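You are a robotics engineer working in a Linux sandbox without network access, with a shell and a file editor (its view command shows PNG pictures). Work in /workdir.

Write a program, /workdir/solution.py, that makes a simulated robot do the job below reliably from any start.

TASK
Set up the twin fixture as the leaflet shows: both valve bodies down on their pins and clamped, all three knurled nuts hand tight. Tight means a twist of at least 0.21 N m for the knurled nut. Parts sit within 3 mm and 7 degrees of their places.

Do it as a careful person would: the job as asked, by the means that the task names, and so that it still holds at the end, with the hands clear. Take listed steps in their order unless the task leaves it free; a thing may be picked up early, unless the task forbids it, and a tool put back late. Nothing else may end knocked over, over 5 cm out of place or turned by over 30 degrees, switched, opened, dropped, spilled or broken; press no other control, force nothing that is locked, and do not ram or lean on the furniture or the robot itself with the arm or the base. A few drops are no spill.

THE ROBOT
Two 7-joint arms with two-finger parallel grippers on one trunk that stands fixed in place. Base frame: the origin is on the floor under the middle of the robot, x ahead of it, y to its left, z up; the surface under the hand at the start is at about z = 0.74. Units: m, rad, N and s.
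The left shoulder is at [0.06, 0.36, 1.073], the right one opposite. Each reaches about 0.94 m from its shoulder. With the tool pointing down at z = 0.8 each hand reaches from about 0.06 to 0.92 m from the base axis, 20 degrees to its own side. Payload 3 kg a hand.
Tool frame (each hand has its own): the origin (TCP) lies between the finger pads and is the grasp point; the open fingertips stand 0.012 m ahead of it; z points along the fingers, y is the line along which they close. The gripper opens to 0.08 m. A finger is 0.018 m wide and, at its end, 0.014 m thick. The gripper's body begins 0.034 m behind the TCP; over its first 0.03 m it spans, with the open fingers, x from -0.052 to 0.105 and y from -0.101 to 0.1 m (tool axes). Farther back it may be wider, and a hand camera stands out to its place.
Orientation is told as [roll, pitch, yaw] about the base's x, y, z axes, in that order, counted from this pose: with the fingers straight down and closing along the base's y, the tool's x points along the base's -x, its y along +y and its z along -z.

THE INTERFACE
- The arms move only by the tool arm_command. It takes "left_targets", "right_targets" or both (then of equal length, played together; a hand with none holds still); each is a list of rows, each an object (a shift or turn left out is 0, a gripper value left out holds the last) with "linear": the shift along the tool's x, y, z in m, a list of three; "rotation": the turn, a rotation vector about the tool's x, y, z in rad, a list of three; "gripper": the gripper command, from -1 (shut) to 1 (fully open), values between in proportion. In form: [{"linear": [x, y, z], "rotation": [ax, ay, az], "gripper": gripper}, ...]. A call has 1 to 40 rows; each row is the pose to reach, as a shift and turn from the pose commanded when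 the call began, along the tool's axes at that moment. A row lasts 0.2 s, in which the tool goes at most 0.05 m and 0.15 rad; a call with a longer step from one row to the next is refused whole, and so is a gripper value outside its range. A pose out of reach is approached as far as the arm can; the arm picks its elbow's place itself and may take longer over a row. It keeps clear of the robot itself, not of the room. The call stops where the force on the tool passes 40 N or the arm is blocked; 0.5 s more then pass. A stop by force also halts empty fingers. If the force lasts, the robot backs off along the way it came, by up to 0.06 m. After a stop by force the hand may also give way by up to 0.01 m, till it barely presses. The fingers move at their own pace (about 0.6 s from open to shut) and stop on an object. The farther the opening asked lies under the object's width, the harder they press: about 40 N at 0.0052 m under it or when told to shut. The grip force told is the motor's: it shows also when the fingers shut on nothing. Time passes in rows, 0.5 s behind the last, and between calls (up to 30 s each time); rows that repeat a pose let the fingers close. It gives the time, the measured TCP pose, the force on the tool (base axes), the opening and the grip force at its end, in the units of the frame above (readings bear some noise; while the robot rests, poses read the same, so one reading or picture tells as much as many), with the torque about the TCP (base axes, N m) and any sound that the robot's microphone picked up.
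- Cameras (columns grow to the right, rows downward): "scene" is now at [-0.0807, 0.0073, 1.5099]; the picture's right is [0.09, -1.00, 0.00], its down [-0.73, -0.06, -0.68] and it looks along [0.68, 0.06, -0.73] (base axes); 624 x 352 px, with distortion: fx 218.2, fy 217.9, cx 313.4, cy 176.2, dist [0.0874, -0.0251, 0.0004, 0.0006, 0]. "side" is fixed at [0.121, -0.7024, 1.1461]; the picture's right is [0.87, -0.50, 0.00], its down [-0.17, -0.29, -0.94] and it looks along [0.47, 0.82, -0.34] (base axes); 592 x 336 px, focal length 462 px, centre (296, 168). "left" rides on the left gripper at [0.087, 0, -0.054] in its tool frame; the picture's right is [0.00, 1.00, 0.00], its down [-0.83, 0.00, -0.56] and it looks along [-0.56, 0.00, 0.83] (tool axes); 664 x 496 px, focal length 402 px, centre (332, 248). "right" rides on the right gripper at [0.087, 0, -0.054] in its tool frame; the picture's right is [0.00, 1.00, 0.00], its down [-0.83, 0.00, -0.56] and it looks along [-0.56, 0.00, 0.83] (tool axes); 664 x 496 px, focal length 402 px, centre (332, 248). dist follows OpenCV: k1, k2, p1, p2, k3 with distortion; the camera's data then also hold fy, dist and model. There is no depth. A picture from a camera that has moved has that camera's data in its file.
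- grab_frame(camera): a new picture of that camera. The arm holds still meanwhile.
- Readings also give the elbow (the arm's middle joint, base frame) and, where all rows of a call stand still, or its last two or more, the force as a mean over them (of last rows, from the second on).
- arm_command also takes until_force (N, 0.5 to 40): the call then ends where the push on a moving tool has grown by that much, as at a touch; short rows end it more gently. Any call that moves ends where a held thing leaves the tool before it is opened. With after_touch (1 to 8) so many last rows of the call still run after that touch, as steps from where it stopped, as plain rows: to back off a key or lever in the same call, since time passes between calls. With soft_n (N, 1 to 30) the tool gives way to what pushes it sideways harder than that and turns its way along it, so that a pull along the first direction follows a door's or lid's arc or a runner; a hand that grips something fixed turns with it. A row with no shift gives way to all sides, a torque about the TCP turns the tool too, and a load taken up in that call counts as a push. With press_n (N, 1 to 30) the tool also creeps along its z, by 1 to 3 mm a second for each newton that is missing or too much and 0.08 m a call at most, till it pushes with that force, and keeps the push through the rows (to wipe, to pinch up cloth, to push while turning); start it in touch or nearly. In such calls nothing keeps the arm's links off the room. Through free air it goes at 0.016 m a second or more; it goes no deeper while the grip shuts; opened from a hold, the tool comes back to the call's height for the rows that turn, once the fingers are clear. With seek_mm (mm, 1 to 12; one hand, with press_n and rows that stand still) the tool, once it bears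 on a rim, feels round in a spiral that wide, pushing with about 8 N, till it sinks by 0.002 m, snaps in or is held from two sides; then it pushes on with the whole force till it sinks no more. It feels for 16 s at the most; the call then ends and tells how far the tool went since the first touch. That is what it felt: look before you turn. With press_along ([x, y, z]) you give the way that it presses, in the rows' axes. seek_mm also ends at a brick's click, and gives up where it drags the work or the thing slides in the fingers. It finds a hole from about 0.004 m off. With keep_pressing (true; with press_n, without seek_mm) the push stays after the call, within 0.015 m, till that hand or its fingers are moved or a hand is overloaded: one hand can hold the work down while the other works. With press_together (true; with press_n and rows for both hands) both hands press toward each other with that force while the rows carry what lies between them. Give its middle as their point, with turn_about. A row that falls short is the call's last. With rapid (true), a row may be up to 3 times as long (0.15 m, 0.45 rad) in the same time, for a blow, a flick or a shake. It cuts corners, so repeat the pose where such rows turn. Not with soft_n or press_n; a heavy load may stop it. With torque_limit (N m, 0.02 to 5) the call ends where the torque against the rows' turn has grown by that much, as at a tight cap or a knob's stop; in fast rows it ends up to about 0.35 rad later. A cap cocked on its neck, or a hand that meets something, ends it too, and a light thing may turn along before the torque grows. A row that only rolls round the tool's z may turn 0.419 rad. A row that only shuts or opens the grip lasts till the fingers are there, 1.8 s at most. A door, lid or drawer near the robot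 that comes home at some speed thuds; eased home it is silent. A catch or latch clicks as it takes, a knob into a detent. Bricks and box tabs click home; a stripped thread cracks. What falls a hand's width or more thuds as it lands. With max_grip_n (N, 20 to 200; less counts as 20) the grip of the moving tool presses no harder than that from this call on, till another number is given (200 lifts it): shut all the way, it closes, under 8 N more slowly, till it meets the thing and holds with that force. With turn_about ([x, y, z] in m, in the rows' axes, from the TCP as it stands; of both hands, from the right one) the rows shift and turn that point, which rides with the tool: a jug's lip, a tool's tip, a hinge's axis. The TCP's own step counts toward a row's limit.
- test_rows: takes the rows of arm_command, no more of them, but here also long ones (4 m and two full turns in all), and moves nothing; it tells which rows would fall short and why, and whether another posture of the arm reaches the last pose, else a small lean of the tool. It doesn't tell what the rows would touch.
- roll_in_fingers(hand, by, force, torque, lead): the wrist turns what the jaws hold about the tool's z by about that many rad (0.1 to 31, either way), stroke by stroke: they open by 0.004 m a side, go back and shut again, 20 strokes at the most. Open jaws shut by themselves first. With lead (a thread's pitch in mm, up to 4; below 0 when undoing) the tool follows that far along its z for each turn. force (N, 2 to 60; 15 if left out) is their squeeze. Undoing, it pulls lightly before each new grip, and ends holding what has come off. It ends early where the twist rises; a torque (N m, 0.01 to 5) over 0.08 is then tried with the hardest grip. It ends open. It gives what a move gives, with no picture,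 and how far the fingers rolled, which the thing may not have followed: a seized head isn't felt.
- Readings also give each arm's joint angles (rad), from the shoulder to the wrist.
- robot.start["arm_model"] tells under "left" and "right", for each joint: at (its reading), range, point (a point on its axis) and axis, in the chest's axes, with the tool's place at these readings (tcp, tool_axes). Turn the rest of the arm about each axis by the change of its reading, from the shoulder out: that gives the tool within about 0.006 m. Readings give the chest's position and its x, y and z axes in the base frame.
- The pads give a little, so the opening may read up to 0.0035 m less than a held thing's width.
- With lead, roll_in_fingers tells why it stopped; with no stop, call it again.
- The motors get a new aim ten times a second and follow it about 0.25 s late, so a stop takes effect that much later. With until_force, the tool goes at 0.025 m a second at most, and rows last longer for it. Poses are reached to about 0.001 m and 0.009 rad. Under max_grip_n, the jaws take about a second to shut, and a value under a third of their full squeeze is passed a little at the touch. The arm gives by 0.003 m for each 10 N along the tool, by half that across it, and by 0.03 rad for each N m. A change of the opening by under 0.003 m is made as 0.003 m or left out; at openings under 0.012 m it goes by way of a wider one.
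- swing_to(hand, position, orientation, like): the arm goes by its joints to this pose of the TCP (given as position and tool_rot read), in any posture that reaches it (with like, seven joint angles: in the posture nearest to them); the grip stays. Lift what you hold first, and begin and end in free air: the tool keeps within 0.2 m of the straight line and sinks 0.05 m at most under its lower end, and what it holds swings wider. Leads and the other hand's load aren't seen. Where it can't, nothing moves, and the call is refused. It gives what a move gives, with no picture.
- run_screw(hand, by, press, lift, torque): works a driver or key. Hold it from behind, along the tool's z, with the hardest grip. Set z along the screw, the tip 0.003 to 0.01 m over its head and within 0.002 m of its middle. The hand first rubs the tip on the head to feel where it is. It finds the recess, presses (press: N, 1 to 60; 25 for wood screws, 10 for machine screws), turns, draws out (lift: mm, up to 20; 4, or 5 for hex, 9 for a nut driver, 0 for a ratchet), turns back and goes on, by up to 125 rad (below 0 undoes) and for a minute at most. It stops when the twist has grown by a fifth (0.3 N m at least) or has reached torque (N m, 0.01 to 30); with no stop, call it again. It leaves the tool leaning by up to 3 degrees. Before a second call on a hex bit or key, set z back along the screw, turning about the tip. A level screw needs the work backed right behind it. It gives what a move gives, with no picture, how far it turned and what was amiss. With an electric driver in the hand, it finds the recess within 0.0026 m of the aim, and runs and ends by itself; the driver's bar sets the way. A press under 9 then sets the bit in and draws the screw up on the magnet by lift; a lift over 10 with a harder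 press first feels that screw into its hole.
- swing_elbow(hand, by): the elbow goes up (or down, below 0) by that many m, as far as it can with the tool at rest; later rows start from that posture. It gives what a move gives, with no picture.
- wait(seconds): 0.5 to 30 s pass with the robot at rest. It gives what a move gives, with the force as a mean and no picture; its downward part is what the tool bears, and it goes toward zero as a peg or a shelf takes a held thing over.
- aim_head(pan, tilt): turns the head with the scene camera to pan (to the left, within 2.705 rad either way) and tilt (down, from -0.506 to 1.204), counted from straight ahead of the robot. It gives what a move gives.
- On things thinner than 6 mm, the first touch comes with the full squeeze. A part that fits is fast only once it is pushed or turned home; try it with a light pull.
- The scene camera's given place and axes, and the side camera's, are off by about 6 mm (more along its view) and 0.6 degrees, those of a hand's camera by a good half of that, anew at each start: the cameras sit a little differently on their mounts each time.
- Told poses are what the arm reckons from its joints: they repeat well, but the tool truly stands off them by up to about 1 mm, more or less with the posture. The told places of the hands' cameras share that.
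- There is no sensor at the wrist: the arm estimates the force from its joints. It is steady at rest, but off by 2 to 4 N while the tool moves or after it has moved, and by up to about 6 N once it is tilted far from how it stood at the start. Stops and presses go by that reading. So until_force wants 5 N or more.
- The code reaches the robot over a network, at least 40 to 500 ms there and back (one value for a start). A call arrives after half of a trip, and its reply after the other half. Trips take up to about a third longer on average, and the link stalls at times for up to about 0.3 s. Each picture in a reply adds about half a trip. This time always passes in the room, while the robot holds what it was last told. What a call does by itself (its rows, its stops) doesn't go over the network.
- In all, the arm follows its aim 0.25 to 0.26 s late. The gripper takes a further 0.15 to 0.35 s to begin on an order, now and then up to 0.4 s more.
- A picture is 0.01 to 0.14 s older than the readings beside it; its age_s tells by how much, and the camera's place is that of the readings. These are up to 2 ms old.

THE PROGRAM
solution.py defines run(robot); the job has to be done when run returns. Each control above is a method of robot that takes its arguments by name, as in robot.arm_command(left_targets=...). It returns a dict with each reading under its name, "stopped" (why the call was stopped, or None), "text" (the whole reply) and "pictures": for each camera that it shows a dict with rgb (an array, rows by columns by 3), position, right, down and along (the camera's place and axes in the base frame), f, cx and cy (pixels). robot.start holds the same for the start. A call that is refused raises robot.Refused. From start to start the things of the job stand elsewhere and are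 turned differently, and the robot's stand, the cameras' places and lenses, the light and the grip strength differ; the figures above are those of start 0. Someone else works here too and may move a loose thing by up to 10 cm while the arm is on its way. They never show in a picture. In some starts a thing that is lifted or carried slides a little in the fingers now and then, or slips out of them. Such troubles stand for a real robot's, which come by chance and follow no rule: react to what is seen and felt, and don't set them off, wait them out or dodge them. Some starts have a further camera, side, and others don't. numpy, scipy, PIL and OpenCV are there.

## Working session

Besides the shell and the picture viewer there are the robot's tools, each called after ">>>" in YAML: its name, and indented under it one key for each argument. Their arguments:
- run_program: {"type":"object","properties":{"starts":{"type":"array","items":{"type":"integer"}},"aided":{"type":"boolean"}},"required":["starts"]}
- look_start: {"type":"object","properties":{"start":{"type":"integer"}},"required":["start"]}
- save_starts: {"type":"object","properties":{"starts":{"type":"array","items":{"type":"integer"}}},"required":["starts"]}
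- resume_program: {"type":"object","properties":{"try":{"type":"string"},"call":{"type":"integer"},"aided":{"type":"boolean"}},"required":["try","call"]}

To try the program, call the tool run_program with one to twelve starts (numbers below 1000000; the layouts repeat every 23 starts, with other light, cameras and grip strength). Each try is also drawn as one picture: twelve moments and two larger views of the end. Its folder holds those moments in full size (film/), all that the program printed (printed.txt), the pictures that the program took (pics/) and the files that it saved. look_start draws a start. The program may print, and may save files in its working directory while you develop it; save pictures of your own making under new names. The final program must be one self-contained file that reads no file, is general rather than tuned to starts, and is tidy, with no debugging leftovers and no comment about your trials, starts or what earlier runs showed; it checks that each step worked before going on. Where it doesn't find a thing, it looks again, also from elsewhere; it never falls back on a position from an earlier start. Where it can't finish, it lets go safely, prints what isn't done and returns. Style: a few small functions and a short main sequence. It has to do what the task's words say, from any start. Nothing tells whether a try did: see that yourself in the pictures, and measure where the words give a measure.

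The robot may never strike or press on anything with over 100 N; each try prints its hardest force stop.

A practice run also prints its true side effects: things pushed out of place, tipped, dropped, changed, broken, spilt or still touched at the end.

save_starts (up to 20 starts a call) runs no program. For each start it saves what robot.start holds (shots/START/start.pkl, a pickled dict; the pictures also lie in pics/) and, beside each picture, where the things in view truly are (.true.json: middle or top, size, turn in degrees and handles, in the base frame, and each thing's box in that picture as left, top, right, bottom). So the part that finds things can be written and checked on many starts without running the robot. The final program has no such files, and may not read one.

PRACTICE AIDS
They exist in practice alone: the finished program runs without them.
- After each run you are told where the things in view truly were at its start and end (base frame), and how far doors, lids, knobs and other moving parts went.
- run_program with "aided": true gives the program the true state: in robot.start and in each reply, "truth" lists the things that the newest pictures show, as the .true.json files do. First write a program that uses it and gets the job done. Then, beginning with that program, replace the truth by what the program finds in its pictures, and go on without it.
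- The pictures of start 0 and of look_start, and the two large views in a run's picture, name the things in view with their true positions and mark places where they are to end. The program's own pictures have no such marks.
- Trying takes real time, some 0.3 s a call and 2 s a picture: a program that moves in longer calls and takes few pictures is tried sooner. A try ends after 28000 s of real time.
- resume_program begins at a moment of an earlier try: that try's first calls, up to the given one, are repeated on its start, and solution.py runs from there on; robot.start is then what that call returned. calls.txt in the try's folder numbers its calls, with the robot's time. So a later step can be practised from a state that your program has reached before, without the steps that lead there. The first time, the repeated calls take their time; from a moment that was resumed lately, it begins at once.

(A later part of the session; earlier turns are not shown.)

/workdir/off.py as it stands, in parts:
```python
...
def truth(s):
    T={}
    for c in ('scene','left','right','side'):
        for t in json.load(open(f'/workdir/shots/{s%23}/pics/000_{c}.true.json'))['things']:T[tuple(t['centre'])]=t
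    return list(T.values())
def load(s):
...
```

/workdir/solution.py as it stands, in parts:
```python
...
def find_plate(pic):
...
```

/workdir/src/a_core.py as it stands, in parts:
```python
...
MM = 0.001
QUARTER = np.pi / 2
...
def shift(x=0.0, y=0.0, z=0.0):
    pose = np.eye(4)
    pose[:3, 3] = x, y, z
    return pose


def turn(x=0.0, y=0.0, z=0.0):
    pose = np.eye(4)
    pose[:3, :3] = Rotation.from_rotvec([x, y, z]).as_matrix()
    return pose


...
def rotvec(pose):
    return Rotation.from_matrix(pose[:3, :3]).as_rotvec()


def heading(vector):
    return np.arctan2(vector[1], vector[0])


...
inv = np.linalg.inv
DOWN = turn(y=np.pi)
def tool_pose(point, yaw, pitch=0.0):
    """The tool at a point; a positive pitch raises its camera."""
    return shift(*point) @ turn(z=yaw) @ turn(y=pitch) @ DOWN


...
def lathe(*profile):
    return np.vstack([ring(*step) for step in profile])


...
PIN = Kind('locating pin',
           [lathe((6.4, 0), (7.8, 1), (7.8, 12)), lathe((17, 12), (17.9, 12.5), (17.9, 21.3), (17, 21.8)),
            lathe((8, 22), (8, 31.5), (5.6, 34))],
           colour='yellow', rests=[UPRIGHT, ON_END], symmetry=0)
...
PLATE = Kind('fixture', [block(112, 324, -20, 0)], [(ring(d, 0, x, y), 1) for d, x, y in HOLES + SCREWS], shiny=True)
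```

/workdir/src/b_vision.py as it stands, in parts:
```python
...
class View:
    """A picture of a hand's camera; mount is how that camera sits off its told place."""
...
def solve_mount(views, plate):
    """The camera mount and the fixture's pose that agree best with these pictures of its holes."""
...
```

View /workdir/start0/pics/000_scene.png

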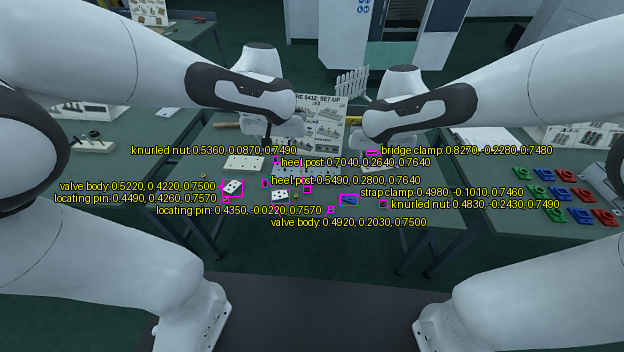

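```bash
cd /workdir; cat tab.py; python3 tab.py | head -60; ls runs/007_start2 runs/007_start2/pics | head -60; cat runs/007_start2/printed.txt; cat runs/007_start2/calls.txt | head -40
```

```text
import json,glob
for s in range(23):
    things={}
    for c in ('scene','left','right','side'):
        for t in json.load(open(f'shots/{s}/pics/000_{c}.true.json'))['things']:
            things[(t['name'],tuple(t['centre']))]=t
    print('== ',s,len(things))
    out=[]
    for k,t in sorted(things.items()):
        if t['name']=='thick washer': 
            out.append(f"W({t['centre'][0]:.2f},{t['centre'][1]:.2f})"); continue
        ex={k:v for k,v in t.items() if k not in('name','centre','size','yaw','tilt','foot_top_z','box')}
        out.append(f"{t['name'].split()[0][:3]}({t['centre'][0]:.2f},{t['centre'][1]:.2f}"+(f" T{t['tilt']} z{t['foot_top_z']}" if t['tilt'] else '')+(str(ex) if ex else '')+")")
    print(' '.join(out))
==  0 16
bri(0.83,-0.23) hee(0.55,0.28) hee(0.70,0.26) knu(0.48,-0.24) knu(0.54,0.09) loc(0.43,-0.02) loc(0.45,0.43) loc(0.49,0.13) loc(0.57,0.57) str(0.50,-0.10) str(0.90,-0.16) W(0.69,-0.20) W(0.71,-0.26) W(0.73,-0.31) val(0.49,0.20) val(0.52,0.42)
==  1 16
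bri(0.83,-0.30) hee(0.63,0.23) hee(0.84,-0.10) knu(0.55,-0.04) knu(0.59,-0.10) loc(0.50,0.02) loc(0.65,0.31) loc(0.72,0.47) loc(0.83,0.36) str(0.55,0.05) str(0.63,-0.39) W(0.74,-0.28) W(0.75,-0.34) W(0.75,-0.40) val(0.56,0.23) val(0.56,0.37)
==  2 16
bri(0.49,-0.27) hee(0.47,0.38) hee(0.54,0.42) knu(0.42,-0.12) knu(0.51,-0.43) loc(0.50,0.01) loc(0.50,0.08 T90 z[0.738, 0.759]) loc(0.75,0.28) loc(0.77,0.21) str(0.42,-0.56) str(0.62,-0.51) W(0.65,-0.30) W(0.66,-0.35) W(0.67,-0.41) val(0.43,-0.03) val(0.43,0.14)
==  3 16
bri(0.51,-0.14) hee(0.45,0.23) hee(0.54,0.62) knu(0.44,-0.27) knu(0.73,-0.27) loc(0.43,0.29) loc(0.43,0.40) loc(0.51,0.28 T90 z[0.736, 0.761]) loc(0.77,0.50) str(0.43,0.00) str(0.54,-0.04) W(0.72,-0.17) W(0.75,-0.12) W(0.78,-0.07) val(0.43,0.15) val(0.45,0.66)
==  4 16
bri(0.45,-0.42) hee(0.49,0.08) hee(0.52,0.46) knu(0.55,-0.33) knu(0.67,-0.17) loc(0.53,0.28) loc(0.72,0.11 T90 z[0.736, 0.761]) loc(0.74,0.14) loc(0.76,0.04) str(0.60,-0.26) str(0.80,-0.42) W(0.78,-0.32) W(0.79,-0.26) W(0.81,-0.20) val(0.46,0.42) val(0.51,0.21)
==  5 16
bri(0.53,0.04) hee(0.47,0.26) hee(0.48,0.08) knu(0.52,-0.10) knu(0.82,-0.39) loc(0.44,0.30) loc(0.49,0.03) loc(0.57,0.40) loc(0.85,0.40) str(0.54,-0.30) str(0.55,-0.43) W(0.78,-0.20) W(0.81,-0.25) W(0.83,-0.30) val(0.49,0.52) val(0.76,0.53)
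==  6 16
bri(0.52,-0.14) hee(0.45,0.44) hee(0.54,0.36 T90 z[0.737, 0.759]) knu(0.56,-0.26) knu(0.66,-0.24) loc(0.44,0.11) loc(0.55,-0.02 T90 z[0.736, 0.761]) loc(0.74,0.33) loc(0.79,0.21) str(0.46,-0.07) str(0.50,-0.35) W(0.74,-0.41) W(0.76,-0.35) W(0.78,-0.29) val(0.49,0.25) val(0.75,0.03)
==  7 16
bri(0.60,-0.37) hee(0.78,0.18) hee(0.78,0.50) knu(0.51,-0.01) knu(0.55,-0.22) loc(0.52,0.51) loc(0.54,0.16 T90 z[0.736, 0.761]) loc(0.56,0.44) loc(0.77,0.30) str(0.55,-0.09) str(0.68,-0.19) W(0.76,0.01) W(0.76,-0.04) W(0.76,-0.10) val(0.49,0.34) val(0.57,0.64)
==  8 16
bri(0.53,-0.16) hee(0.71,-0.00) hee(0.73,0.13) knu(0.49,0.12) knu(0.55,-0.28) loc(0.41,0.07) loc(0.46,-0.06) loc(0.59,0.52) loc(0.72,0.22) str(0.43,-0.28) str(0.54,-0.42) W(0.63,-0.28) W(0.66,-0.24) W(0.70,-0.19) val(0.46,0.25) val(0.51,0.41)
==  9 16
bri(0.85,-0.41) hee(0.48,0.25) hee(0.52,0.16) knu(0.57,-0.27) knu(0.78,0.07) loc(0.60,0.20) loc(0.77,0.48) loc(0.82,0.30) loc(0.85,0.38) str(0.52,-0.37) str(0.56,0.09) W(0.76,-0.17) W(0.79,-0.22) W(0.82,-0.28) val(0.54,0.46) val(0.79,0.20)
==  10 16
bri(0.44,-0.39) hee(0.36,0.02) hee(0.38,0.49) knu(0.39,-0.10) knu(0.66,-0.01) loc(0.45,0.14 T90 z[0.738, 0.759]) loc(0.51,0.49) loc(0.60,0.50) loc(0.71,0.31) str(0.50,-0.27) str(0.68,-0.42) W(0.61,-0.34) W(0.63,-0.29) W(0.65,-0.23) val(0.40,0.19) val(0.41,0.32)
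==  11 16
bri(0.50,0.13) hee(0.80,0.44) hee(0.80,0.22) knu(0.60,-0.32) knu(0.75,-0.24) loc(0.55,0.44) loc(0.64,0.34 T90 z[0.738, 0.759]) loc(0.71,0.30) loc(0.79,0.01) str(0.53,-0.08) str(0.59,-0.17) W(0.82,-0.27) W(0.83,-0.21) W(0.84,-0.15) val(0.57,0.20) val(0.79,0.14)
==  12 16
bri(0.35,-0.09) hee(0.65,0.01) hee(0.68,0.33) knu(0.42,-0.03) knu(0.43,0.03) loc(0.47,0.17) loc(0.65,0.17) loc(0.72,0.34) loc(0.76,0.47) str(0.36,-0.22) str(0.49,-0.20) W(0.64,-0.34) W(0.65,-0.28) W(0.66,-0.22) val(0.36,0.22) val(0.36,0.40)
==  13 16
bri(0.70,-0.14) hee(0.46,0.18) hee(0.56,0.23) knu(0.72,-0.23) knu(0.85,-0.39) loc(0.43,0.21) loc(0.66,0.21 T90 z[0.738, 0.759]) loc(0.69,0.08) loc(0.71,0.25) str(0.43,-0.02) str(0.48,-0.21) W(0.63,-0.32) W(0.64,-0.38) W(0.65,-0.43) val(0.45,0.08) val(0.48,0.34)
==  14 16
bri(0.61,-0.08) hee(0.77,0.53) hee(0.89,0.58) knu(0.54,-0.07) knu(0.75,-0.23) loc(0.50,0.39) loc(0.76,0.17) loc(0.76,0.34) loc(0.77,0.59) str(0.48,0.11) str(0.81,-0.19) W(0.67,-0.19) W(0.67,-0.13) W(0.67,-0.07) val(0.45,0.54) val(0.52,0.26)
==  15 16
bri(0.67,-0.48) hee(0.45,0.53) hee(0.54,0.23) knu(0.50,-0.17) knu(0.74,-0.30) loc(0.41,0.14) loc(0.41,0.09) loc(0.68,0.50) loc(0.71,0.20) str(0.42,-0.02) str(0.48,0.07) W(0.66,-0.19) W(0.69,-0.14) W(0.72,-0.09) val(0.48,0.36) val(0.76,0.35)
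==  16 16
bri(0.58,-0.11) hee(0.56,0.17) hee(0.83,0.39) knu(0.80,-0.52) knu(0.85,-0.11) loc(0.60,0.04) loc(0.64,0.11) loc(0.70,0.23) loc(0.95,0.30) str(0.61,-0.34) str(0.68,-0.30) W(0.82,-0.40) W(0.83,-0.34) W(0.84,-0.28) val(0.59,-0.02) val(0.63,0.38)
==  17 16
bri(0.57,-0.39) hee(0.59,0.07) hee(0.61,-0.06) knu(0.55,-0.10) knu(0.63,-0.35) loc(0.61,0.44) loc(0.83,0.02) loc(0.86,0.13) loc(0.88,0.37) str(0.61,-0.20) str(0.71,-0.54) W(0.75,-0.43) W(0.79,-0.38) W(0.82,-0.33) val(0.60,0.30) val(0.63,0.15)
==  18 16
bri(0.45,-0.23) hee(0.77,0.43) hee(0.86,0.24) knu(0.57,-0.21) knu(0.76,-0.12) loc(0.47,0.17) loc(0.60,0.44) loc(0.74,0.34) loc(0.76,0.10) str(0.44,-0.37) str(0.55,-0.33) W(0.65,-0.26) W(0.67,-0.32) W(0.69,-0.38) val(0.47,0.09) val(0.75,-0.03)
==  19 16
bri(0.52,0.05) hee(0.67,0.59) hee(0.82,0.35) knu(0.58,0.04) knu(0.63,-0.17) loc(0.47,0.42) loc(0.59,0.45) loc(0.63,0.49) loc(0.78,0.05) str(0.53,-0.26) str(0.78,-0.08) W(0.79,-0.18) W(0.80,-0.24) W(0.81,-0.30) val(0.53,0.15) val(0.58,0.25)
==  20 16
bri(0.75,-0.03) hee(0.46,0.28) hee(0.53,0.12) knu(0.50,-0.39) knu(0.63,-0.30) loc(0.59,0.34) loc(0.63,0.44) loc(0.75,0.19) loc(0.76,0.06) str(0.49,-0.31) str(0.52,-0.04) W(0.79,-0.36) W(0.80,-0.30) W(0.82,-0.24) val(0.46,0.03) val(0.47,0.21)
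==  21 16
bri(0.79,-0.53) hee(0.57,0.41) hee(0.70,0.17) knu(0.59,-0.18) knu(0.76,-0.27) loc(0.58,-0.08) loc(0.61,0.14) loc(0.83,-0.11) loc(0.87,0.09) str(0.61,-0.25) str(0.64,-0.38) W(0.84,-0.24) W(0.84,-0.30) W(0.85,-0.36) val(0.58,0.01) val(0.62,0.32)
==  22 16
bri(0.41,-0.29) hee(0.47,0.00) hee(0.53,0.10) knu(0.59,-0.21) knu(0.71,-0.09) loc(0.48,0.37) loc(0.51,0.22) loc(0.53,0.17) loc(0.82,0.26) str(0.53,-0.44) str(0.70,-0.46) W(0.66,-0.37) W(0.66,-0.31) W(0.66,-0.25) val(0.47,0.08) val(0.47,0.29)
runs/007_start2:
calls.txt
film
film.png
log.pkl
pics
printed.txt
solution.py

runs/007_start2/pics:
000_left.json
000_left.png
000_right.json
000_right.png
000_scene.json
000_scene.png
000_side.json
000_side.png
002_left.json
002_left.png
003_right.json
003_right.png
006_left.json
006_left.png
007_right.json
007_right.png
009_left.json
009_left.png
010_right.json
010_right.png
013_left.json
013_left.png
014_right.json
014_right.png
016_right.json
016_right.png
019_right.json
019_right.png
021_right.json
021_right.png
024_right.json
024_right.png
028_left.json
028_left.png
030_left.json
030_left.png
033_left.json
033_left.png
035_left.json
035_left.png
(np.int64(10), array([ 0.58843553, -0.05347467]), np.float64(0.022741755002397383))
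1 2.1 s arm_command
2 2.5 s grab_frame
3 3.0 s grab_frame
4 5.6 s arm_command
5 5.9 s grab_frame
6 6.5 s grab_frame
7 9.4 s arm_command
8 9.7 s grab_frame
9 10.2 s grab_frame
10 12.8 s arm_command
11 13.2 s grab_frame
12 13.7 s grab_frame
13 16.3 s arm_command
14 16.6 s grab_frame
15 19.2 s arm_command
16 19.6 s grab_frame
17 22.7 s arm_command
18 23.1 s grab_frame
19 26.1 s arm_command
20 26.5 s grab_frame
21 29.7 s arm_command
22 33.4 s arm_command
23 33.9 s grab_frame
24 36.5 s arm_command
25 36.9 s grab_frame
26 39.9 s arm_command
27 40.2 s grab_frame
28 43.3 s arm_command
29 43.7 s grab_frame
```

```bash
cd /workdir; cp solution.py survey_collect.py; mkdir -p dev
python3 - <<'E'
import re
p='src/a_core.py';s=open(p).read()
s=s.replace("""           [lathe((6.4, 0), (7.8, 1), (7.8, 12)), lathe((17, 12), (17.9, 12.5), (17.9, 21.3), (17, 21.8)),
            lathe((8, 22), (8, 31.5), (5.6, 34))],""","""           [lathe((5.6, 0), (7.9, 2.3), (7.9, 12)), lathe((17, 12), (17.9, 12.5), (17.9, 21.5), (17, 22)),
            lathe((7.9, 22), (7.9, 31.7), (5.6, 34))],""")
open(p,'w').write(s)
E
cat > src/c_arm.py <<'E'


# ---------------------------------------------------------------- the arms

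OPEN = 80 * MM


def between(start, end, step):
    """The poses that lead from one pose to another, in steps that a row allows."""
    way, spin = end[:3, 3] - start[:3, 3], rotvec(inv(start) @ end)
    count = int(max(np.linalg.norm(way) / step, np.linalg.norm(spin) / 0.14)) + 1
    return [shift(*way * i / count) @ start @ turn(*spin * i / count) for i in range(1, count + 1)]


class Hand:
    """An arm with its gripper and camera."""

    def __init__(self, robot, name):
        self.robot, self.name, self.side = robot, name, 1 if name == 'left' else -1
        self.shoulder = np.array([0.06, 0.36 * self.side, 1.073])
        self.mount, self.bias = np.zeros(6), np.eye(4)
        self.note(robot.start)

    def note(self, reply):
        """Takes in the readings of a reply and hands it on."""
        position, angles, self.width, force = (reply[f'{self.name}_{key}'] for key in ('position', 'tool_rot', 'width', 'force'))
        self.reading = shift(*position) @ turn(*Rotation.from_euler('xyz', angles).as_rotvec()) @ DOWN
        self.pose, self.force = self.reading @ self.bias, np.array(force)
        return reply

    def rows(self, poses, opening=None):
        steps = [inv(self.pose) @ pose for pose in poses]
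        grip = {} if opening is None else {'gripper': float(np.clip(2 * opening / OPEN - 1, -1, 1))}
        return [{'linear': step[:3, 3].tolist(), 'rotation': rotvec(step).tolist(), **grip} for step in steps]

    def play(self, poses, opening=None, **options):
        """Plays a row for each pose; gives the reason if the arm was stopped."""
        for first in range(0, len(poses), 40):
            rows = {f'{self.name}_targets': self.rows(poses[first:first + 40], opening)}
            stopped = self.note(self.robot.arm_command(**rows, **options))['stopped']
            if stopped:
                return stopped

    def move(self, *waypoints, step=0.045, opening=None, **options):
        poses = [self.pose]
        for waypoint in waypoints:
            poses += between(poses[-1], waypoint, step)
        return self.play(poses[1:] + poses[-1:], opening, **options)

    def grip(self, opening, **options):
        self.play([self.pose], opening, **options)

    def look(self):
        view = View(self.robot.grab_frame(camera=self.name)['pictures'][self.name], self.mount, self.width)
        self.pose, self.bias = view.tool, inv(self.reading) @ view.tool
        return view
E
cat > dev/spy.py <<'E'


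# ---- DEV ONLY
import pickle, time
np.set_printoptions(suppress=True, linewidth=200, precision=2)
class Spy:
    def __init__(s, robot, loud=False):
        s.r = robot; s.start = robot.start; s.Refused = robot.Refused; s.n = 0; s.loud = loud; s.log = []
    def __getattr__(s, name):
        def f(**kw):
            s.n += 1
            o = getattr(s.r, name)(**kw)
            s.last = o
            opts = {k: (len(v) if k.endswith('targets') else v) for k, v in kw.items()}
            s.log.append((s.n, name, opts, o['text']))
            if s.loud and name != 'grab_frame':
                h = 'left' if 'left_targets' in kw or kw.get('hand') == 'left' else 'right'
                if h + '_position' in o:
                    print(f'#{s.n}', name, opts, 't', o.get('clock'), np.array(o[h + '_position']) * 1000, 'F', o[h + '_force'], 'w', o[h + '_width'], o[h + '_finger_force'], o['stopped'] or '')
                else: print(f'#{s.n}', name, o['text'])
            return o
        return f
    def dump(s):
        open('texts.txt', 'w').write('\n'.join(f'#{n} {name} {o}\n{t}' for n, name, o, t in s.log))
def six(p): return np.r_[p[:3, 3] * 1000, np.degrees(rotvec(p))]
E
cat > dev/exp1.py <<'E'

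def stretch(hand, pose):
    z = pose[:3, 2]; v = hand.shoulder - (pose[:3, 3] - 0.207 * z); a = v @ z
    return np.hypot(a, np.linalg.norm(v - a * z) - 0.088)
def calib(h, c):
    V = []
    for d, pit, yaw in ((0.26, -0.35, 0), (0.26, 0.05, 0.8), (0.27, 0.3, -0.3), (0.27, 0.05, -1.5)):
        p = tool_pose(c + [0, 0.03 * h.side, 0], yaw * h.side, pit) @ inv(CAMERA @ shift(z=d)) @ turn(*rotvec(CAMERA))
        while stretch(h, p) > 0.69:
            v = h.shoulder - p[:3, 3]; v[2] = 0; p = shift(*0.005 * v / np.linalg.norm(v)) @ p
        h.move(p); V.append(h.look())
    h.mount, h.plate = solve_mount(V, max((find_plate(v, 0.76) for v in V), key=lambda e: e[1])[0])
    print(h.name, 'mount', (h.mount).tolist(), 'plate', h.plate.tolist())
def up(p, z): return shift(z=z) @ p
def transfer(h, kind, pose, target, gz, yaw, width, depth, tyaw=None, release=True):
    at = lambda P, y: tool_pose(P[:3, 3] + [0, 0, gz], y)
    hi = lambda p: shift(z=0.93 - p[2, 3]) @ p
    h.move(hi(h.pose), hi(at(pose, yaw)), up(at(pose, yaw), 0.06), opening=width + 0.024)
    v = h.look(); p2, sc = fit([v], kind, pose, reaches=(12, 8, 5, 3, 2))
    print(kind.name, 'refit', six(inv(pose) @ p2), sc)
    yaw += heading(p2[:3, 0]) - heading(pose[:3, 0]) if kind.symmetry else 0
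    pose = p2
    g = at(pose, yaw)
    h.move(up(g, 0.03)); h.move(g, step=0.005, until_force=8)
    h.grip(0, max_grip_n=40)
    held = inv(g) @ pose
    h.move(up(h.pose, 0.04), step=0.015)
    if kind.symmetry: T = target @ inv(held)
    else: T = at(target, tyaw)
    if kind.symmetry == 2 and T[0, 0] * 0 + (T[:3, 0] @ [0, h.side, 0]) < 0: target = target @ turn(z=np.pi); T = target @ inv(held)
    h.move(hi(h.pose), hi(T), up(T, depth + 0.015))
    v = h.look()
    p3, sc = fit([v], kind, v.tool @ held, (0.002, 0.002, 0.002, 0.03, 0.03, 0.03), v.tool, reaches=(10, 6, 3, 2))
    print('  in hand', six(inv(v.tool @ held) @ p3), sc)
    pl, sc = fit([v], PLATE, h.plate, (0.002, 0.002, 0.0005, 0, 0, 0.005))
    print('  plate', six(inv(h.plate) @ pl), sc)
    h.move(up(T, depth + 0.003)); 
    h.move(up(T, -0.003), step=0.002, until_force=8)
    print('  ended', (h.pose[:3, 3] - T[:3, 3]) * 1000)
    h.look()
    if release:
        h.grip(width + 0.012)
        h.move(up(T, 0.06), step=0.02)
        v = h.look(); p4, sc = fit([v], kind, target, (0.002, 0.002, 0.002, 0.03, 0.03, 0.03))
        print('  placed', six(inv(target) @ p4), sc)
def run(robot):
    robot = Spy(robot, True)
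    try:
        L, R = Hand(robot, 'left'), Hand(robot, 'right')
        T = [t for t in robot.start['truth']]
        print([(t['name'], t['centre'], t['yaw']) for t in T])
        R.move(tool_pose((0.4, -0.42, 1.08), 0))
        robot.loud = False; calib(L, np.array([0.64, 0.05, 0.76])); robot.loud = True
        for xy, y in (((0.435, -0.022), -72), ((0.449, 0.426), -28)):
            transfer(L, PIN, shift(*xy, 0.74), L.plate @ shift(0, y * MM, -12 * MM), 0.037, 0, 0.008, 0.012, -QUARTER)
        print(robot.r.test_rows(left_targets=[{'linear': [0, 0.9, 0]}]))
    finally:
        robot.dump()
E
cat > build.sh <<'E'
#!/bin/bash
# usage: build.sh dev/x.py  (dev build) | build.sh (final)
cd /workdir
if [ -z "$1" ]; then cat src/[a-f]_*.py > solution.py; else cat src/[a-f]_*.py dev/spy.py "$@" > solution.py; fi
python3 -m py_compile solution.py && wc -l solution.py
E
chmod +x build.sh; ./build.sh dev/exp1.py; python3 - <<'E'
exec(open('/workdir/off.py').read())
for t in truth(0): print(t)
L=pickle.load(open('/workdir/shots/0/start.pkl','rb'))
for c in ('left','right'):
    v=View(L['pictures'][c],np.zeros(6),.08);p,n=find_plate(v,.76);print(n,None if p is None else p[:3,3]*1000)
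E
```

```text
587 solution.py
{'name': 'locating pin', 'centre': [0.449, 0.426, 0.757], 'size': [0.018, 0.018, 0.034], 'yaw': -53.0, 'tilt': 0, 'foot_top_z': [0.74, 0.774], 'box': [187, 153, 194, 166]}
{'name': 'locating pin', 'centre': [0.574, 0.574, 0.757], 'size': [0.018, 0.018, 0.034], 'yaw': -28.0, 'tilt': 0, 'foot_top_z': [0.74, 0.774], 'box': [212, 134, 219, 145]}
{'name': 'locating pin', 'centre': [0.435, -0.022, 0.757], 'size': [0.018, 0.018, 0.034], 'yaw': 67.0, 'tilt': 0, 'foot_top_z': [0.74, 0.774], 'box': [255, 222, 265, 240]}
{'name': 'locating pin', 'centre': [0.49, 0.129, 0.757], 'size': [0.018, 0.018, 0.034], 'yaw': 22.0, 'tilt': 0, 'foot_top_z': [0.74, 0.774], 'box': [248, 188, 257, 204]}
{'name': 'heel post', 'centre': [0.549, 0.28, 0.764], 'size': [0.016, 0.016, 0.049], 'yaw': 95.0, 'tilt': 0, 'foot_top_z': [0.74, 0.789], 'box': [245, 158, 252, 177]}
{'name': 'valve body', 'centre': [0.522, 0.422, 0.75], 'size': [0.07, 0.05, 0.02], 'yaw': 156.0, 'tilt': 0, 'foot_top_z': [0.74, 0.76], 'box': [203, 152, 231, 165]}
{'name': 'strap clamp', 'centre': [0.901, -0.158, 0.746], 'size': [0.07, 0.026, 0.012], 'yaw': 54.0, 'tilt': 0, 'foot_top_z': [0.74, 0.752], 'box': [483, 204, 506, 221]}
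{'name': 'heel post', 'centre': [0.704, 0.264, 0.764], 'size': [0.016, 0.016, 0.049], 'yaw': 153.0, 'tilt': 0, 'foot_top_z': [0.74, 0.789], 'box': [303, 150, 309, 164]}
{'name': 'valve body', 'centre': [0.492, 0.203, 0.75], 'size': [0.07, 0.05, 0.02], 'yaw': 110.0, 'tilt': 0, 'foot_top_z': [0.74, 0.76], 'box': [221, 177, 258, 199]}
{'name': 'strap clamp', 'centre': [0.498, -0.101, 0.746], 'size': [0.07, 0.026, 0.012], 'yaw': -109.0, 'tilt': 0, 'foot_top_z': [0.74, 0.752], 'box': [301, 234, 324, 261]}
{'name': 'bridge clamp', 'centre': [0.827, -0.228, 0.748], 'size': [0.048, 0.026, 0.017], 'yaw': -83.0, 'tilt': 0, 'foot_top_z': [0.74, 0.757], 'box': [484, 221, 516, 241]}
{'name': 'thick washer', 'centre': [0.695, -0.198, 0.763], 'size': [0.023, 0.023, 0.005], 'yaw': -73.0, 'tilt': 0, 'foot_top_z': [0.761, 0.766], 'box': [430, 231, 444, 239]}
{'name': 'thick washer', 'centre': [0.712, -0.256, 0.763], 'size': [0.023, 0.023, 0.005], 'yaw': -73.0, 'tilt': 0, 'foot_top_z': [0.761, 0.766], 'box': [462, 242, 477, 251]}
{'name': 'thick washer', 'centre': [0.729, -0.313, 0.763], 'size': [0.023, 0.023, 0.005], 'yaw': -73.0, 'tilt': 0, 'foot_top_z': [0.761, 0.766], 'box': [498, 255, 515, 265]}
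{'name': 'knurled nut', 'centre': [0.536, 0.087, 0.749], 'size': [0.03, 0.03, 0.019], 'yaw': 170.0, 'tilt': 0, 'foot_top_z': [0.74, 0.759], 'box': [273, 195, 288, 208]}
{'name': 'knurled nut', 'centre': [0.483, -0.243, 0.749], 'size': [0.03, 0.03, 0.019], 'yaw': 94.0, 'tilt': 0, 'foot_top_z': [0.74, 0.759], 'box': [344, 279, 364, 299]}
10 [636.81  93.86 760.  ]
6 [640.15  98.82 760.  ]
```

```bash
cd /workdir; python3 - <<'E'
s=open('dev/exp1.py').read()
i=s.index('def run(robot)')
s=s[:i]+'''def run(robot):
    robot = Spy(robot, True)
    try:
        L, R = Hand(robot, 'left'), Hand(robot, 'right')
        D = np.radians
        R.move(tool_pose((0.4, -0.42, 1.08), 0))
        robot.loud = False; calib(L, np.array([0.637, 0.094, 0.76])); robot.loud = True
        print(robot.test_rows(left_targets=[{'linear': [0, 0.9, 0]}]))
        for xy, y in (((0.435, -0.022), -72), ((0.449, 0.426), -28), ((0.49, 0.129), 28), ((0.574, 0.574), 72)):
            transfer(L, PIN, shift(*xy, 0.74), L.plate @ shift(0, y * MM, -12 * MM), 0.037, 0, 0.008, 0.012, -QUARTER)
        for xy, a, y in (((0.492, 0.203), -70, -50), ((0.522, 0.422), -24, 50)):
            transfer(L, BODY, shift(*xy, 0.74) @ turn(z=D(a)), L.plate @ shift(0, y * MM, 10 * MM) @ turn(z=QUARTER), 0.018, D(a), 0.05, 0.012)
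        for xy, y in (((0.549, 0.28), -134), ((0.704, 0.264), 134)):
            transfer(L, POST, shift(*xy, 0.74), L.plate @ shift(0, y * MM, -12 * MM), 0.039, 0, 0.016, 0.012, -QUARTER)
        L.move(up(L.pose, 0.1), tool_pose((0.4, 0.42, 1.08), 0))
        robot.loud = False; calib(R, np.array([0.637, 0.094, 0.76])); robot.loud = True
        transfer(R, BRIDGE, shift(0.827, -0.228, 0.74) @ turn(z=D(97)), R.plate @ shift(0, 0, 25 * MM) @ turn(z=QUARTER), 0.018, D(97), 0.026, 0.031)
        transfer(R, STRAP, shift(0.498, -0.101, 0.74) @ turn(z=D(-109)), R.plate @ shift(0, -0.111, 30 * MM) @ turn(z=QUARTER), 0.014, D(-109 + 180), 0.026, 0.026)
        transfer(R, WASHER, shift(0.695, -0.198, 0.761), R.plate @ shift(0, 0, 42 * MM), 0.012, 0.3, 0.023, 0.014, QUARTER)
        transfer(R, NUT, shift(0.483, -0.243, 0.74), R.plate @ shift(0, 0, 55 * MM), 0.018, 0, 0.030, 0.002, QUARTER, release=False)
        for i in range(3):
            o = R.note(robot.roll_in_fingers(hand='right', by=31, torque=0.3, lead=1.25)); print(o['text']); R.look()
    finally:
        robot.dump()
'''
open('dev/exp1.py','w').write(s)
E
./build.sh dev/exp1.py
```

```text
598 solution.py
```

>>> run_program:
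  starts: [0]

```text
start 0: the program crashed; ended at 196 s after 131 calls; force stops 0; side effects: none; picture: runs/008_start0/film.png
truly, at the start (base frame, m): locating pin middle [0.449, 0.426, 0.757], turned -53.0 degrees; locating pin middle [0.574, 0.574, 0.757], turned -28.0 degrees; locating pin middle [0.435, -0.022, 0.757], turned 67.0 degrees; locating pin middle [0.49, 0.129, 0.757], turned 22.0 degrees; heel post middle [0.549, 0.28, 0.764], turned 95.0 degrees; valve body middle [0.522, 0.422, 0.75], turned 156.0 degrees; strap clamp middle [0.901, -0.158, 0.746], turned 54.0 degrees; heel post middle [0.704, 0.264, 0.764], turned 153.0 degrees; valve body middle [0.492, 0.203, 0.75], turned 110.0 degrees; strap clamp middle [0.498, -0.101, 0.746], turned -109.0 degrees; bridge clamp middle [0.827, -0.228, 0.748], turned -83.0 degrees; thick washer middle [0.695, -0.198, 0.763], turned -73.0 degrees; thick washer middle [0.712, -0.256, 0.763], turned -73.0 degrees; thick washer middle [0.729, -0.313, 0.763], turned -73.0 degrees; knurled nut middle [0.536, 0.087, 0.749], turned 170.0 degrees; knurled nut middle [0.483, -0.243, 0.749], turned 94.0 degrees
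truly, at the end (base frame, m): locating pin middle [0.64, 0.072, 0.765], turned -143.0 degrees; locating pin middle [0.64, 0.172, 0.765], turned -119.0 degrees; locating pin middle [0.64, 0.028, 0.765], turned -24.0 degrees; locating pin middle [0.64, 0.128, 0.765], turned -69.0 degrees; heel post middle [0.64, -0.034, 0.772], turned 11.0 degrees; valve body middle [0.64, 0.149, 0.78], turned 90.0 degrees; strap clamp middle [0.901, -0.158, 0.746], turned 54.0 degrees; heel post middle [0.64, 0.234, 0.772], turned 62.0 degrees; valve body middle [0.641, 0.05, 0.78], turned 90.0 degrees; strap clamp middle [0.498, -0.101, 0.746], turned -109.0 degrees; bridge clamp middle [0.827, -0.228, 0.748], turned -83.0 degrees; thick washer middle [0.695, -0.198, 0.763], turned -73.0 degrees; thick washer middle [0.712, -0.256, 0.763], turned -73.0 degrees; thick washer middle [0.729, -0.313, 0.763], turned -73.0 degrees; knurled nut middle [0.536, 0.087, 0.749], turned 170.0 degrees; knurled nut middle [0.483, -0.243, 0.749], turned 94.0 degrees
21 -0.35 -0.03  0.05] 0.85
#109 arm_command {'left_targets': 18} t 163.9 [703.4 264.  839.2] F [-0.7, -0.1, 1.1] w 0.0398 0.1 
heel post refit [ 0.35 -0.52  0.    0.    0.    0.34] 0.9292929292929293
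#111 arm_command {'left_targets': 2} t 165.0 [704.7 263.8 809.1] F [-1.1, 0.4, 1.3] w 0.0398 0.1 
#112 arm_command {'left_targets': 8, 'until_force': 8} t 167.2 [703.9 264.5 779.4] F [-0.7, -0.4, 0.8] w 0.0398 0.0 
#113 arm_command {'left_targets': 1, 'max_grip_n': 40} t 168.4 [704.  264.7 779.5] F [-0.2, -0.1, 1.0] w 0.0149 40.7 
#114 arm_command {'left_targets': 4} t 169.8 [703.6 263.9 818.7] F [0.8, -0.5, -1.4] w 0.0149 40.3 
#115 arm_command {'left_targets': 19} t 174.2 [639.3 233.5 815. ] F [-1.1, -1.1, -1.4] w 0.0149 40.4 
  in hand [ 0.13 -0.57 -0.34 -0.91 -0.05  0.1 ] 0.9047619047619048
  plate [ 0.79  0.08  0.18  0.    0.   -0.02] 0.6915422885572139
#117 arm_command {'left_targets': 2} t 175.3 [639.9 234.3 801.9] F [-1.0, 0.2, 0.0] w 0.0149 40.2 
#118 arm_command {'left_targets': 10, 'until_force': 8} t 178.1 [640.4 234.  787.6] F [-0.2, 0.4, 1.5] w 0.0149 39.8 stopped in row 10 (left hand): the force on the tool changed by as much as was asked; the commanded pose now lies on the row's line, as far along as the tool got
  ended [ 0.81 -0.01  0.43]
#120 arm_command {'left_targets': 1} t 179.4 [640.4 234.  787.6] F [-0.4, 0.2, 1.3] w 0.0278 0.0 
#121 arm_command {'left_targets': 4} t 180.8 [639.6 234.2 846.7] F [-1.2, -0.2, 0.5] w 0.0278 0.0 
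  placed [ 0.54  0.44  0.35 -0.26 -0.11  0.06] 0.92
#123 arm_command {'left_targets': 16} t 184.8 [ 399.1  420.6 1080. ] F [-0.4, -0.5, 1.0] w 0.0278 0.1 
Traceback (most recent call last):
  File "solution.py", line 590, in run
    robot.loud = False; calib(R, np.array([0.637, 0.094, 0.76])); robot.loud = True
                        ~~~~~^^^^^^^^^^^^^^^^^^^^^^^^^^^^^^^^^^^
  File "solution.py", line 541, in calib
    h.mount, h.plate = solve_mount(V, max((find_plate(v, 0.76) for v in V), key=lambda e: e[1])[0])
                       ~~~~~~~~~~~^^^^^^^^^^^^^^^^^^^^^^^^^^^^^^^^^^^^^^^^^^^^^^^^^^^^^^^^^^^^^^^^^
  File "solution.py", line 318, in solve_mount
    raise Failed('the fixture shows in too few pictures to calibrate on')
<run_path>.Failed: the fixture shows in too few pictures to calibrate on
```

```bash
cd /workdir; cut -c1-190 runs/008_start0/printed.txt | head -75; grep -A12 'test_rows' runs/008_start0/texts.txt | head -30
```

```text
#1 arm_command {'right_targets': 8} t 2.2 [ 399.3 -419.9 1079.7] F [0.7, 0.8, -1.0] w 0.0799 0.1 
left mount [0.0025877086974076635, 0.004085106078987172, -0.0005869953861116501, 0.0021801095312542007, 0.010263330325272244, -0.0013278586347016494] plate [[0.9999857569269669, -0.005337222
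#10 test_rows left hand would fall short: row 1 (row 1: the arm is stretched; short by 0.752 m and 0.0 rad; no clear posture reaches the last pose from here)
{'stopped': None, 'text': 'left hand would fall short: row 1 (row 1: the arm is stretched; short by 0.752 m and 0.0 rad; no clear posture reaches the last pose from here)', 'left hand would 
#11 arm_command {'left_targets': 16} t 16.4 [434.4 -21.7 836.2] F [-0.7, 0.6, 0.9] w 0.0324 0.0 
locating pin refit [ 0.53 -0.69  0.    0.    0.   -1.67] 0.76
#13 arm_command {'left_targets': 2} t 17.5 [434.7 -22.2 806.9] F [-0.4, -0.4, 0.3] w 0.0324 0.0 
#14 arm_command {'left_targets': 7, 'until_force': 8} t 19.5 [434.9 -22.  776.9] F [-1.6, 0.6, -0.2] w 0.0324 0.2 
#15 arm_command {'left_targets': 1, 'max_grip_n': 40} t 20.9 [434.9 -22.  777. ] F [-1.6, 0.5, 0.0] w 0.0067 40.3 
#16 arm_command {'left_targets': 4} t 22.3 [434.8 -22.4 816.7] F [-0.4, 0.6, -1.2] w 0.0067 40.0 
#17 arm_command {'left_targets': 19} t 26.8 [639.8  27.9 813.2] F [-0.2, 0.5, -0.1] w 0.0067 39.5 
  in hand [-0.39 -0.11  0.51 -0.24  0.45  0.02] 0.9210526315789473
  plate [-0.53  0.37  0.24  0.    0.    0.01] 0.593103448275862
#19 arm_command {'left_targets': 2} t 27.9 [641.2  28.  799.6] F [-0.6, 0.7, 1.1] w 0.0067 40.2 
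#20 arm_command {'left_targets': 10, 'until_force': 8} t 30.7 [640.6  28.5 785. ] F [-0.4, 1.0, 1.5] w 0.0067 40.8 stopped in row 10 (left hand): the force on the tool changed by as much as 
  ended [ 0.    0.49 -0.05]
#22 arm_command {'left_targets': 1} t 32.0 [640.7  28.5 784.9] F [-0.2, 0.9, 1.5] w 0.0197 0.0 
#23 arm_command {'left_targets': 5} t 33.6 [640.6  27.7 845.9] F [-0.7, 0.1, -0.7] w 0.0197 0.0 
  placed [-0.38  0.47 -0.61  0.33 -0.11  0.02] 0.821917808219178
#25 arm_command {'left_targets': 18} t 38.0 [447.1 425.8 837.7] F [-0.9, 1.3, -0.1] w 0.0317 0.0 
locating pin refit [0.79 0.42 0.   0.   0.   2.7 ] 0.7866666666666666
#27 arm_command {'left_targets': 2} t 39.2 [449.2 426.8 806.8] F [-1.2, 0.1, 0.4] w 0.0317 0.0 
#28 arm_command {'left_targets': 7, 'until_force': 8} t 41.1 [449.3 426.2 777.6] F [-1.0, 0.1, 1.6] w 0.0317 0.0 
#29 arm_command {'left_targets': 1, 'max_grip_n': 40} t 42.6 [449.3 426.2 777.6] F [-1.0, 0.0, 1.7] w 0.007 39.8 
#30 arm_command {'left_targets': 4} t 44.0 [449.8 426.2 817.8] F [-1.4, 0.6, -1.5] w 0.007 40.3 
#31 arm_command {'left_targets': 19} t 48.4 [638.9  70.9 811.6] F [-0.7, 0.5, 0.0] w 0.007 39.8 
  in hand [-0.46  0.43  0.05  0.41  0.06  0.03] 0.7012987012987013
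  plate [-0.09  0.35  0.09  0.    0.    0.01] 0.23493975903614459
#33 arm_command {'left_targets': 2} t 49.6 [640.8  72.3 800.1] F [-1.1, 0.2, 0.3] w 0.007 39.9 
#34 arm_command {'left_targets': 10, 'until_force': 8} t 52.1 [640.6  72.2 785.6] F [-2.3, 1.5, 7.0] w 0.007 40.0 
  ended [-0.13  0.14  0.2 ]
#36 arm_command {'left_targets': 1} t 53.9 [640.5  72.3 785.6] F [-0.5, 0.5, 1.1] w 0.0199 0.1 
#37 arm_command {'left_targets': 4} t 55.3 [640.8  72.1 841.3] F [-1.0, -0.6, -0.6] w 0.0199 0.0 
  placed [-0.11  0.48 -0.02  0.45 -0.1   0.04] 0.7532467532467533
#39 arm_command {'left_targets': 18} t 59.7 [489.2 129.5 837.8] F [-1.2, 0.2, 0.9] w 0.0319 0.0 
locating pin refit [ 0.16 -0.28  0.    0.    0.   -1.24] 0.7534246575342466
#41 arm_command {'left_targets': 2} t 60.9 [490.  129.1 808. ] F [-0.3, 0.8, 0.6] w 0.0319 0.1 
#42 arm_command {'left_targets': 8, 'until_force': 8} t 63.1 [490.3 129.3 776.8] F [0.3, 1.0, 0.2] w 0.0319 0.1 
#43 arm_command {'left_targets': 1, 'max_grip_n': 40} t 64.5 [490.2 129.2 776.8] F [0.5, 0.8, -0.4] w 0.0067 40.3 
#44 arm_command {'left_targets': 4} t 65.9 [490.3 128.9 817. ] F [-0.8, 0.3, -1.8] w 0.0067 40.3 
#45 arm_command {'left_targets': 19} t 70.3 [640.2 127.9 811.5] F [-2.2, 0.5, -1.2] w 0.0067 39.8 
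  in hand [-0.87 -0.02  0.84 -0.21  0.83  0.02] 0.9466666666666667
  plate [-0.21  0.51  0.12  0.    0.    0.01] 0.5517241379310345
#47 arm_command {'left_targets': 2} t 71.5 [640.1 127.4 799.5] F [-0.5, -0.4, -0.5] w 0.0067 39.5 
#48 arm_command {'left_targets': 10, 'until_force': 8} t 74.2 [640.5 128.1 784.7] F [-2.0, 0.5, 0.9] w 0.0067 39.4 stopped in row 10 (left hand): the force on the tool changed by as much as 
  ended [-0.16  0.24 -0.44]
#50 arm_command {'left_targets': 1} t 75.5 [640.5 128.1 784.7] F [-1.0, 0.3, 0.9] w 0.0197 0.1 
#51 arm_command {'left_targets': 5} t 77.1 [640.7 127.9 845. ] F [-1.2, 0.6, -0.2] w 0.0197 0.0 
  placed [ 0.22  0.32 -0.15  0.31  0.09  0.  ] 0.7972972972972973
#53 arm_command {'left_targets': 18} t 81.5 [572.6 574.7 837.7] F [-1.0, 0.3, 1.3] w 0.0317 0.0 
locating pin refit [ 0.42  0.21  0.    0.    0.   -1.75] 0.7333333333333333
#55 arm_command {'left_targets': 2} t 82.7 [574.  574.4 807.3] F [-0.8, 1.0, -0.9] w 0.0317 0.2 
#56 arm_command {'left_targets': 8, 'until_force': 8} t 84.9 [574.4 574.5 776.8] F [0.2, 0.1, 1.1] w 0.0317 0.0 
#57 arm_command {'left_targets': 1, 'max_grip_n': 40} t 86.1 [574.4 574.6 776.9] F [0.2, 0.1, 1.3] w 0.007 40.0 
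#58 arm_command {'left_targets': 4} t 87.5 [574.  574.8 816.6] F [-1.1, 0.4, -1.3] w 0.007 40.1 
#59 arm_command {'left_targets': 19} t 92.0 [640.1 172.  813.2] F [-0.4, 0.1, -0.7] w 0.007 40.0 
  in hand [-0.8   0.05  0.76  0.08  0.38  0.01] 0.7272727272727273
  plate [ 0.23 -0.08  0.28  0.    0.    0.  ] 0.5753968253968254
#61 arm_command {'left_targets': 2} t 93.1 [640.3 171.8 800.6] F [-0.4, -0.3, -0.2] w 0.007 39.9 
#62 arm_command {'left_targets': 11, 'until_force': 8} t 95.8 [640.4 172.  784.8] F [0.4, -1.1, 1.3] w 0.007 40.0 stopped in row 11 (left hand): the force on the tool changed by as much as w
  ended [ 0.34 -0.2  -0.29]
#64 arm_command {'left_targets': 1} t 97.2 [640.4 172.  784.8] F [0.1, 0.0, 1.4] w 0.0199 0.0 
#65 arm_command {'left_targets': 5} t 98.7 [639.8 172.6 845.4] F [-0.7, -0.2, -0.6] w 0.0199 0.1 
  placed [ 0.4   0.6  -0.35  0.6  -0.2   0.  ] 0.7333333333333333
#67 arm_command {'left_targets': 10} t 101.5 [491.6 203.2 817.7] F [-0.7, -0.3, 0.1] w 0.0737 0.0 
valve body refit [0.87 0.84 0.   0.   0.   0.6 ] 0.9587301587301588
#69 arm_command {'left_targets': 2} t 102.7 [492.3 202.8 787.9] F [-1.0, 0.6, 0.2] w 0.0737 0.1 
#70 arm_command {'left_targets': 7, 'until_force': 8} t 104.7 [493.  203.  758.7] F [-1.7, -0.4, 0.2] w 0.0737 0.1 
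#71 arm_command {'left_targets': 1, 'max_grip_n': 40} t 106.4 [493.1 203.  758.7] F [-1.3, -0.7, 0.3] w 0.0499 40.5 
#72 arm_command {'left_targets': 4} t 107.8 [493.2 202.8 797.9] F [-1.6, -0.7, -1.9] w 0.0499 40.0 
#73 arm_command {'left_targets': 12} t 110.8 [641.3  49.8 815.3] F [-1.0, 0.9, -1.0] w 0.0499 39.9 
  in hand [-0.02 -0.01 -0.74 -0.27  0.1   0.12] 0.9192200557103064
  plate [-0.04 -0.56 -0.11  0.    0.    0.07] 0.0967741935483871
#75 arm_command {'left_targets': 2} t 112.0 [640.5  50.1 803.6] F [-1.3, 0.2, -2.0] w 0.0499 40.7 
#76 arm_command {'left_targets': 11, 'until_force': 8} t 114.6 [640.9  50.4 788.8] F [-1.7, -0.4, 0.1] w 0.0499 39.7 stopped in row 10 (left hand): the force on the tool changed by as much a
#10 test_rows {'left_targets': 1}
left hand would fall short: row 1 (row 1: the arm is stretched; short by 0.752 m and 0.0 rad; no clear posture reaches the last pose from here)
#11 arm_command {'left_targets': 16}
clock: 16.4
left_position: [0.4344, -0.0217, 0.8362]
left_tool_rot: [-0.002, -0.005, 0.0]
left_force: [-0.7, 0.6, 0.9]
left_wrist_torque: [0.11, 0.15, 0.07]
left_width: 0.0324
left_finger_force: 0.0
left_joint angles: [0.431, 0.386, 0.344, 2.272, -0.267, 0.515, 0.984]
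left_elbow: [0.2219, 0.2548, 1.3371]
right_position: [0.3996, -0.4197, 1.0799]
```

View /workdir/runs/008_start0/film.png

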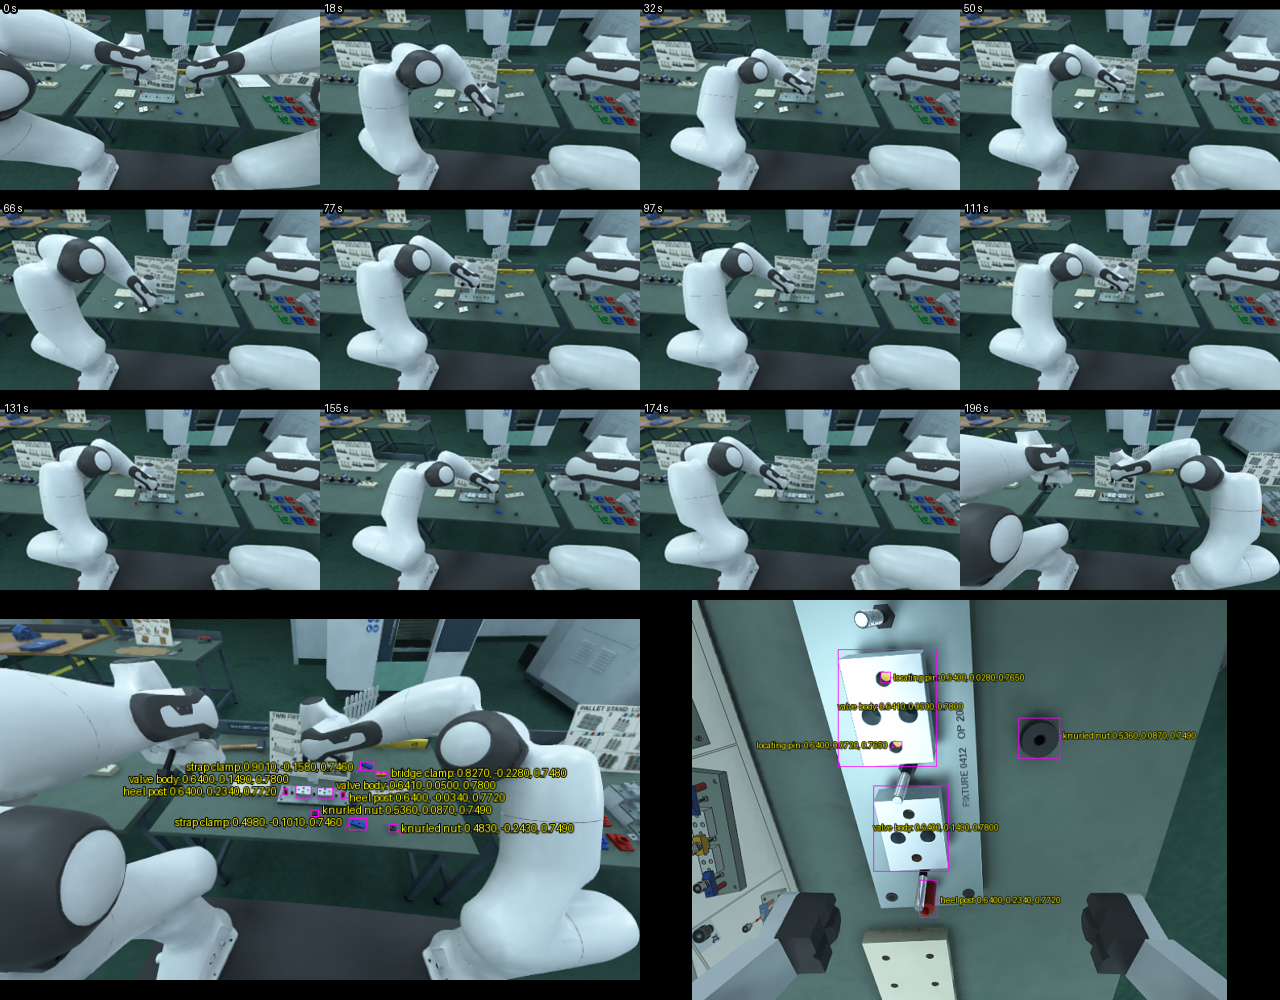

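```bash
cd /workdir; ls runs/006_start0/pics | grep png | tr '\n' ' '; cat runs/006_start0/pics/$(ls runs/006_start0/pics | grep right.json | tail -1); python3 - <<'E'
s=open('/workdir/off.py').read()
s+='''
def pic(path):
    d=json.load(open(path[:-4]+'.json'));d['rgb']=cv2.imread(path)[...,::-1].copy();return d
def view_of(path,mount=np.zeros(6),width=0.08):
    p=pic(path);v=View(p,np.array(mount),width);v.raw=p['rgb'];return v
'''
open('/workdir/off.py','w').write(s)
exec(s)
V=[view_of(f) for f in sorted(glob.glob('runs/006_start0/pics/*right.png'))+sorted(glob.glob('runs/005_start0/pics/*right.png'))]
print([find_plate(v,.76)[1] for v in V])
m,p=solve_mount(V,max((find_plate(v,.76) for v in V),key=lambda e:e[1])[0]);print(m.tolist(),p[:3,3],rotvec(p).tolist())
E
```

```text
000_left.png 000_right.png 000_scene.png 000_side.png 003_left.png 006_left.png 008_left.png 010_left.png 013_left.png 015_left.png 017_left.png 020_left.png 022_left.png 026_right.png 028_right.png 030_right.png 033_right.png 035_right.png 038_right.png 040_right.png 043_right.png 048_right.png 052_right.png 056_right.png 057_left.png 060_right.png {"position": [0.4994, -0.119, 1.006], "right": [-1.0, 0.0023, 0.0017], "down": [0.0017, 0.0202, 0.9998], "along": [0.0023, 0.9998, -0.0201], "f": 401.5, "cx": 332.0, "cy": 248.0, "age_s": 0.023}[np.int64(6), np.int64(10), np.int64(10), np.int64(10), np.int64(6), np.int64(10), np.int64(6), np.int64(10), np.int64(10), np.int64(3), np.int64(3), np.int64(2), np.int64(2), np.int64(6), np.int64(3), np.int64(2), np.int64(2), 0, np.int64(2), np.int64(2)]
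[-0.001027802834423383, 0.0011008942039184464, -0.0015634971599898869, 0.00375944608407745, 0.002201572828234319, -0.0008495506162687644] [0.64 0.1  0.76] [0.0, 0.0, -0.0010373309323427203]
```

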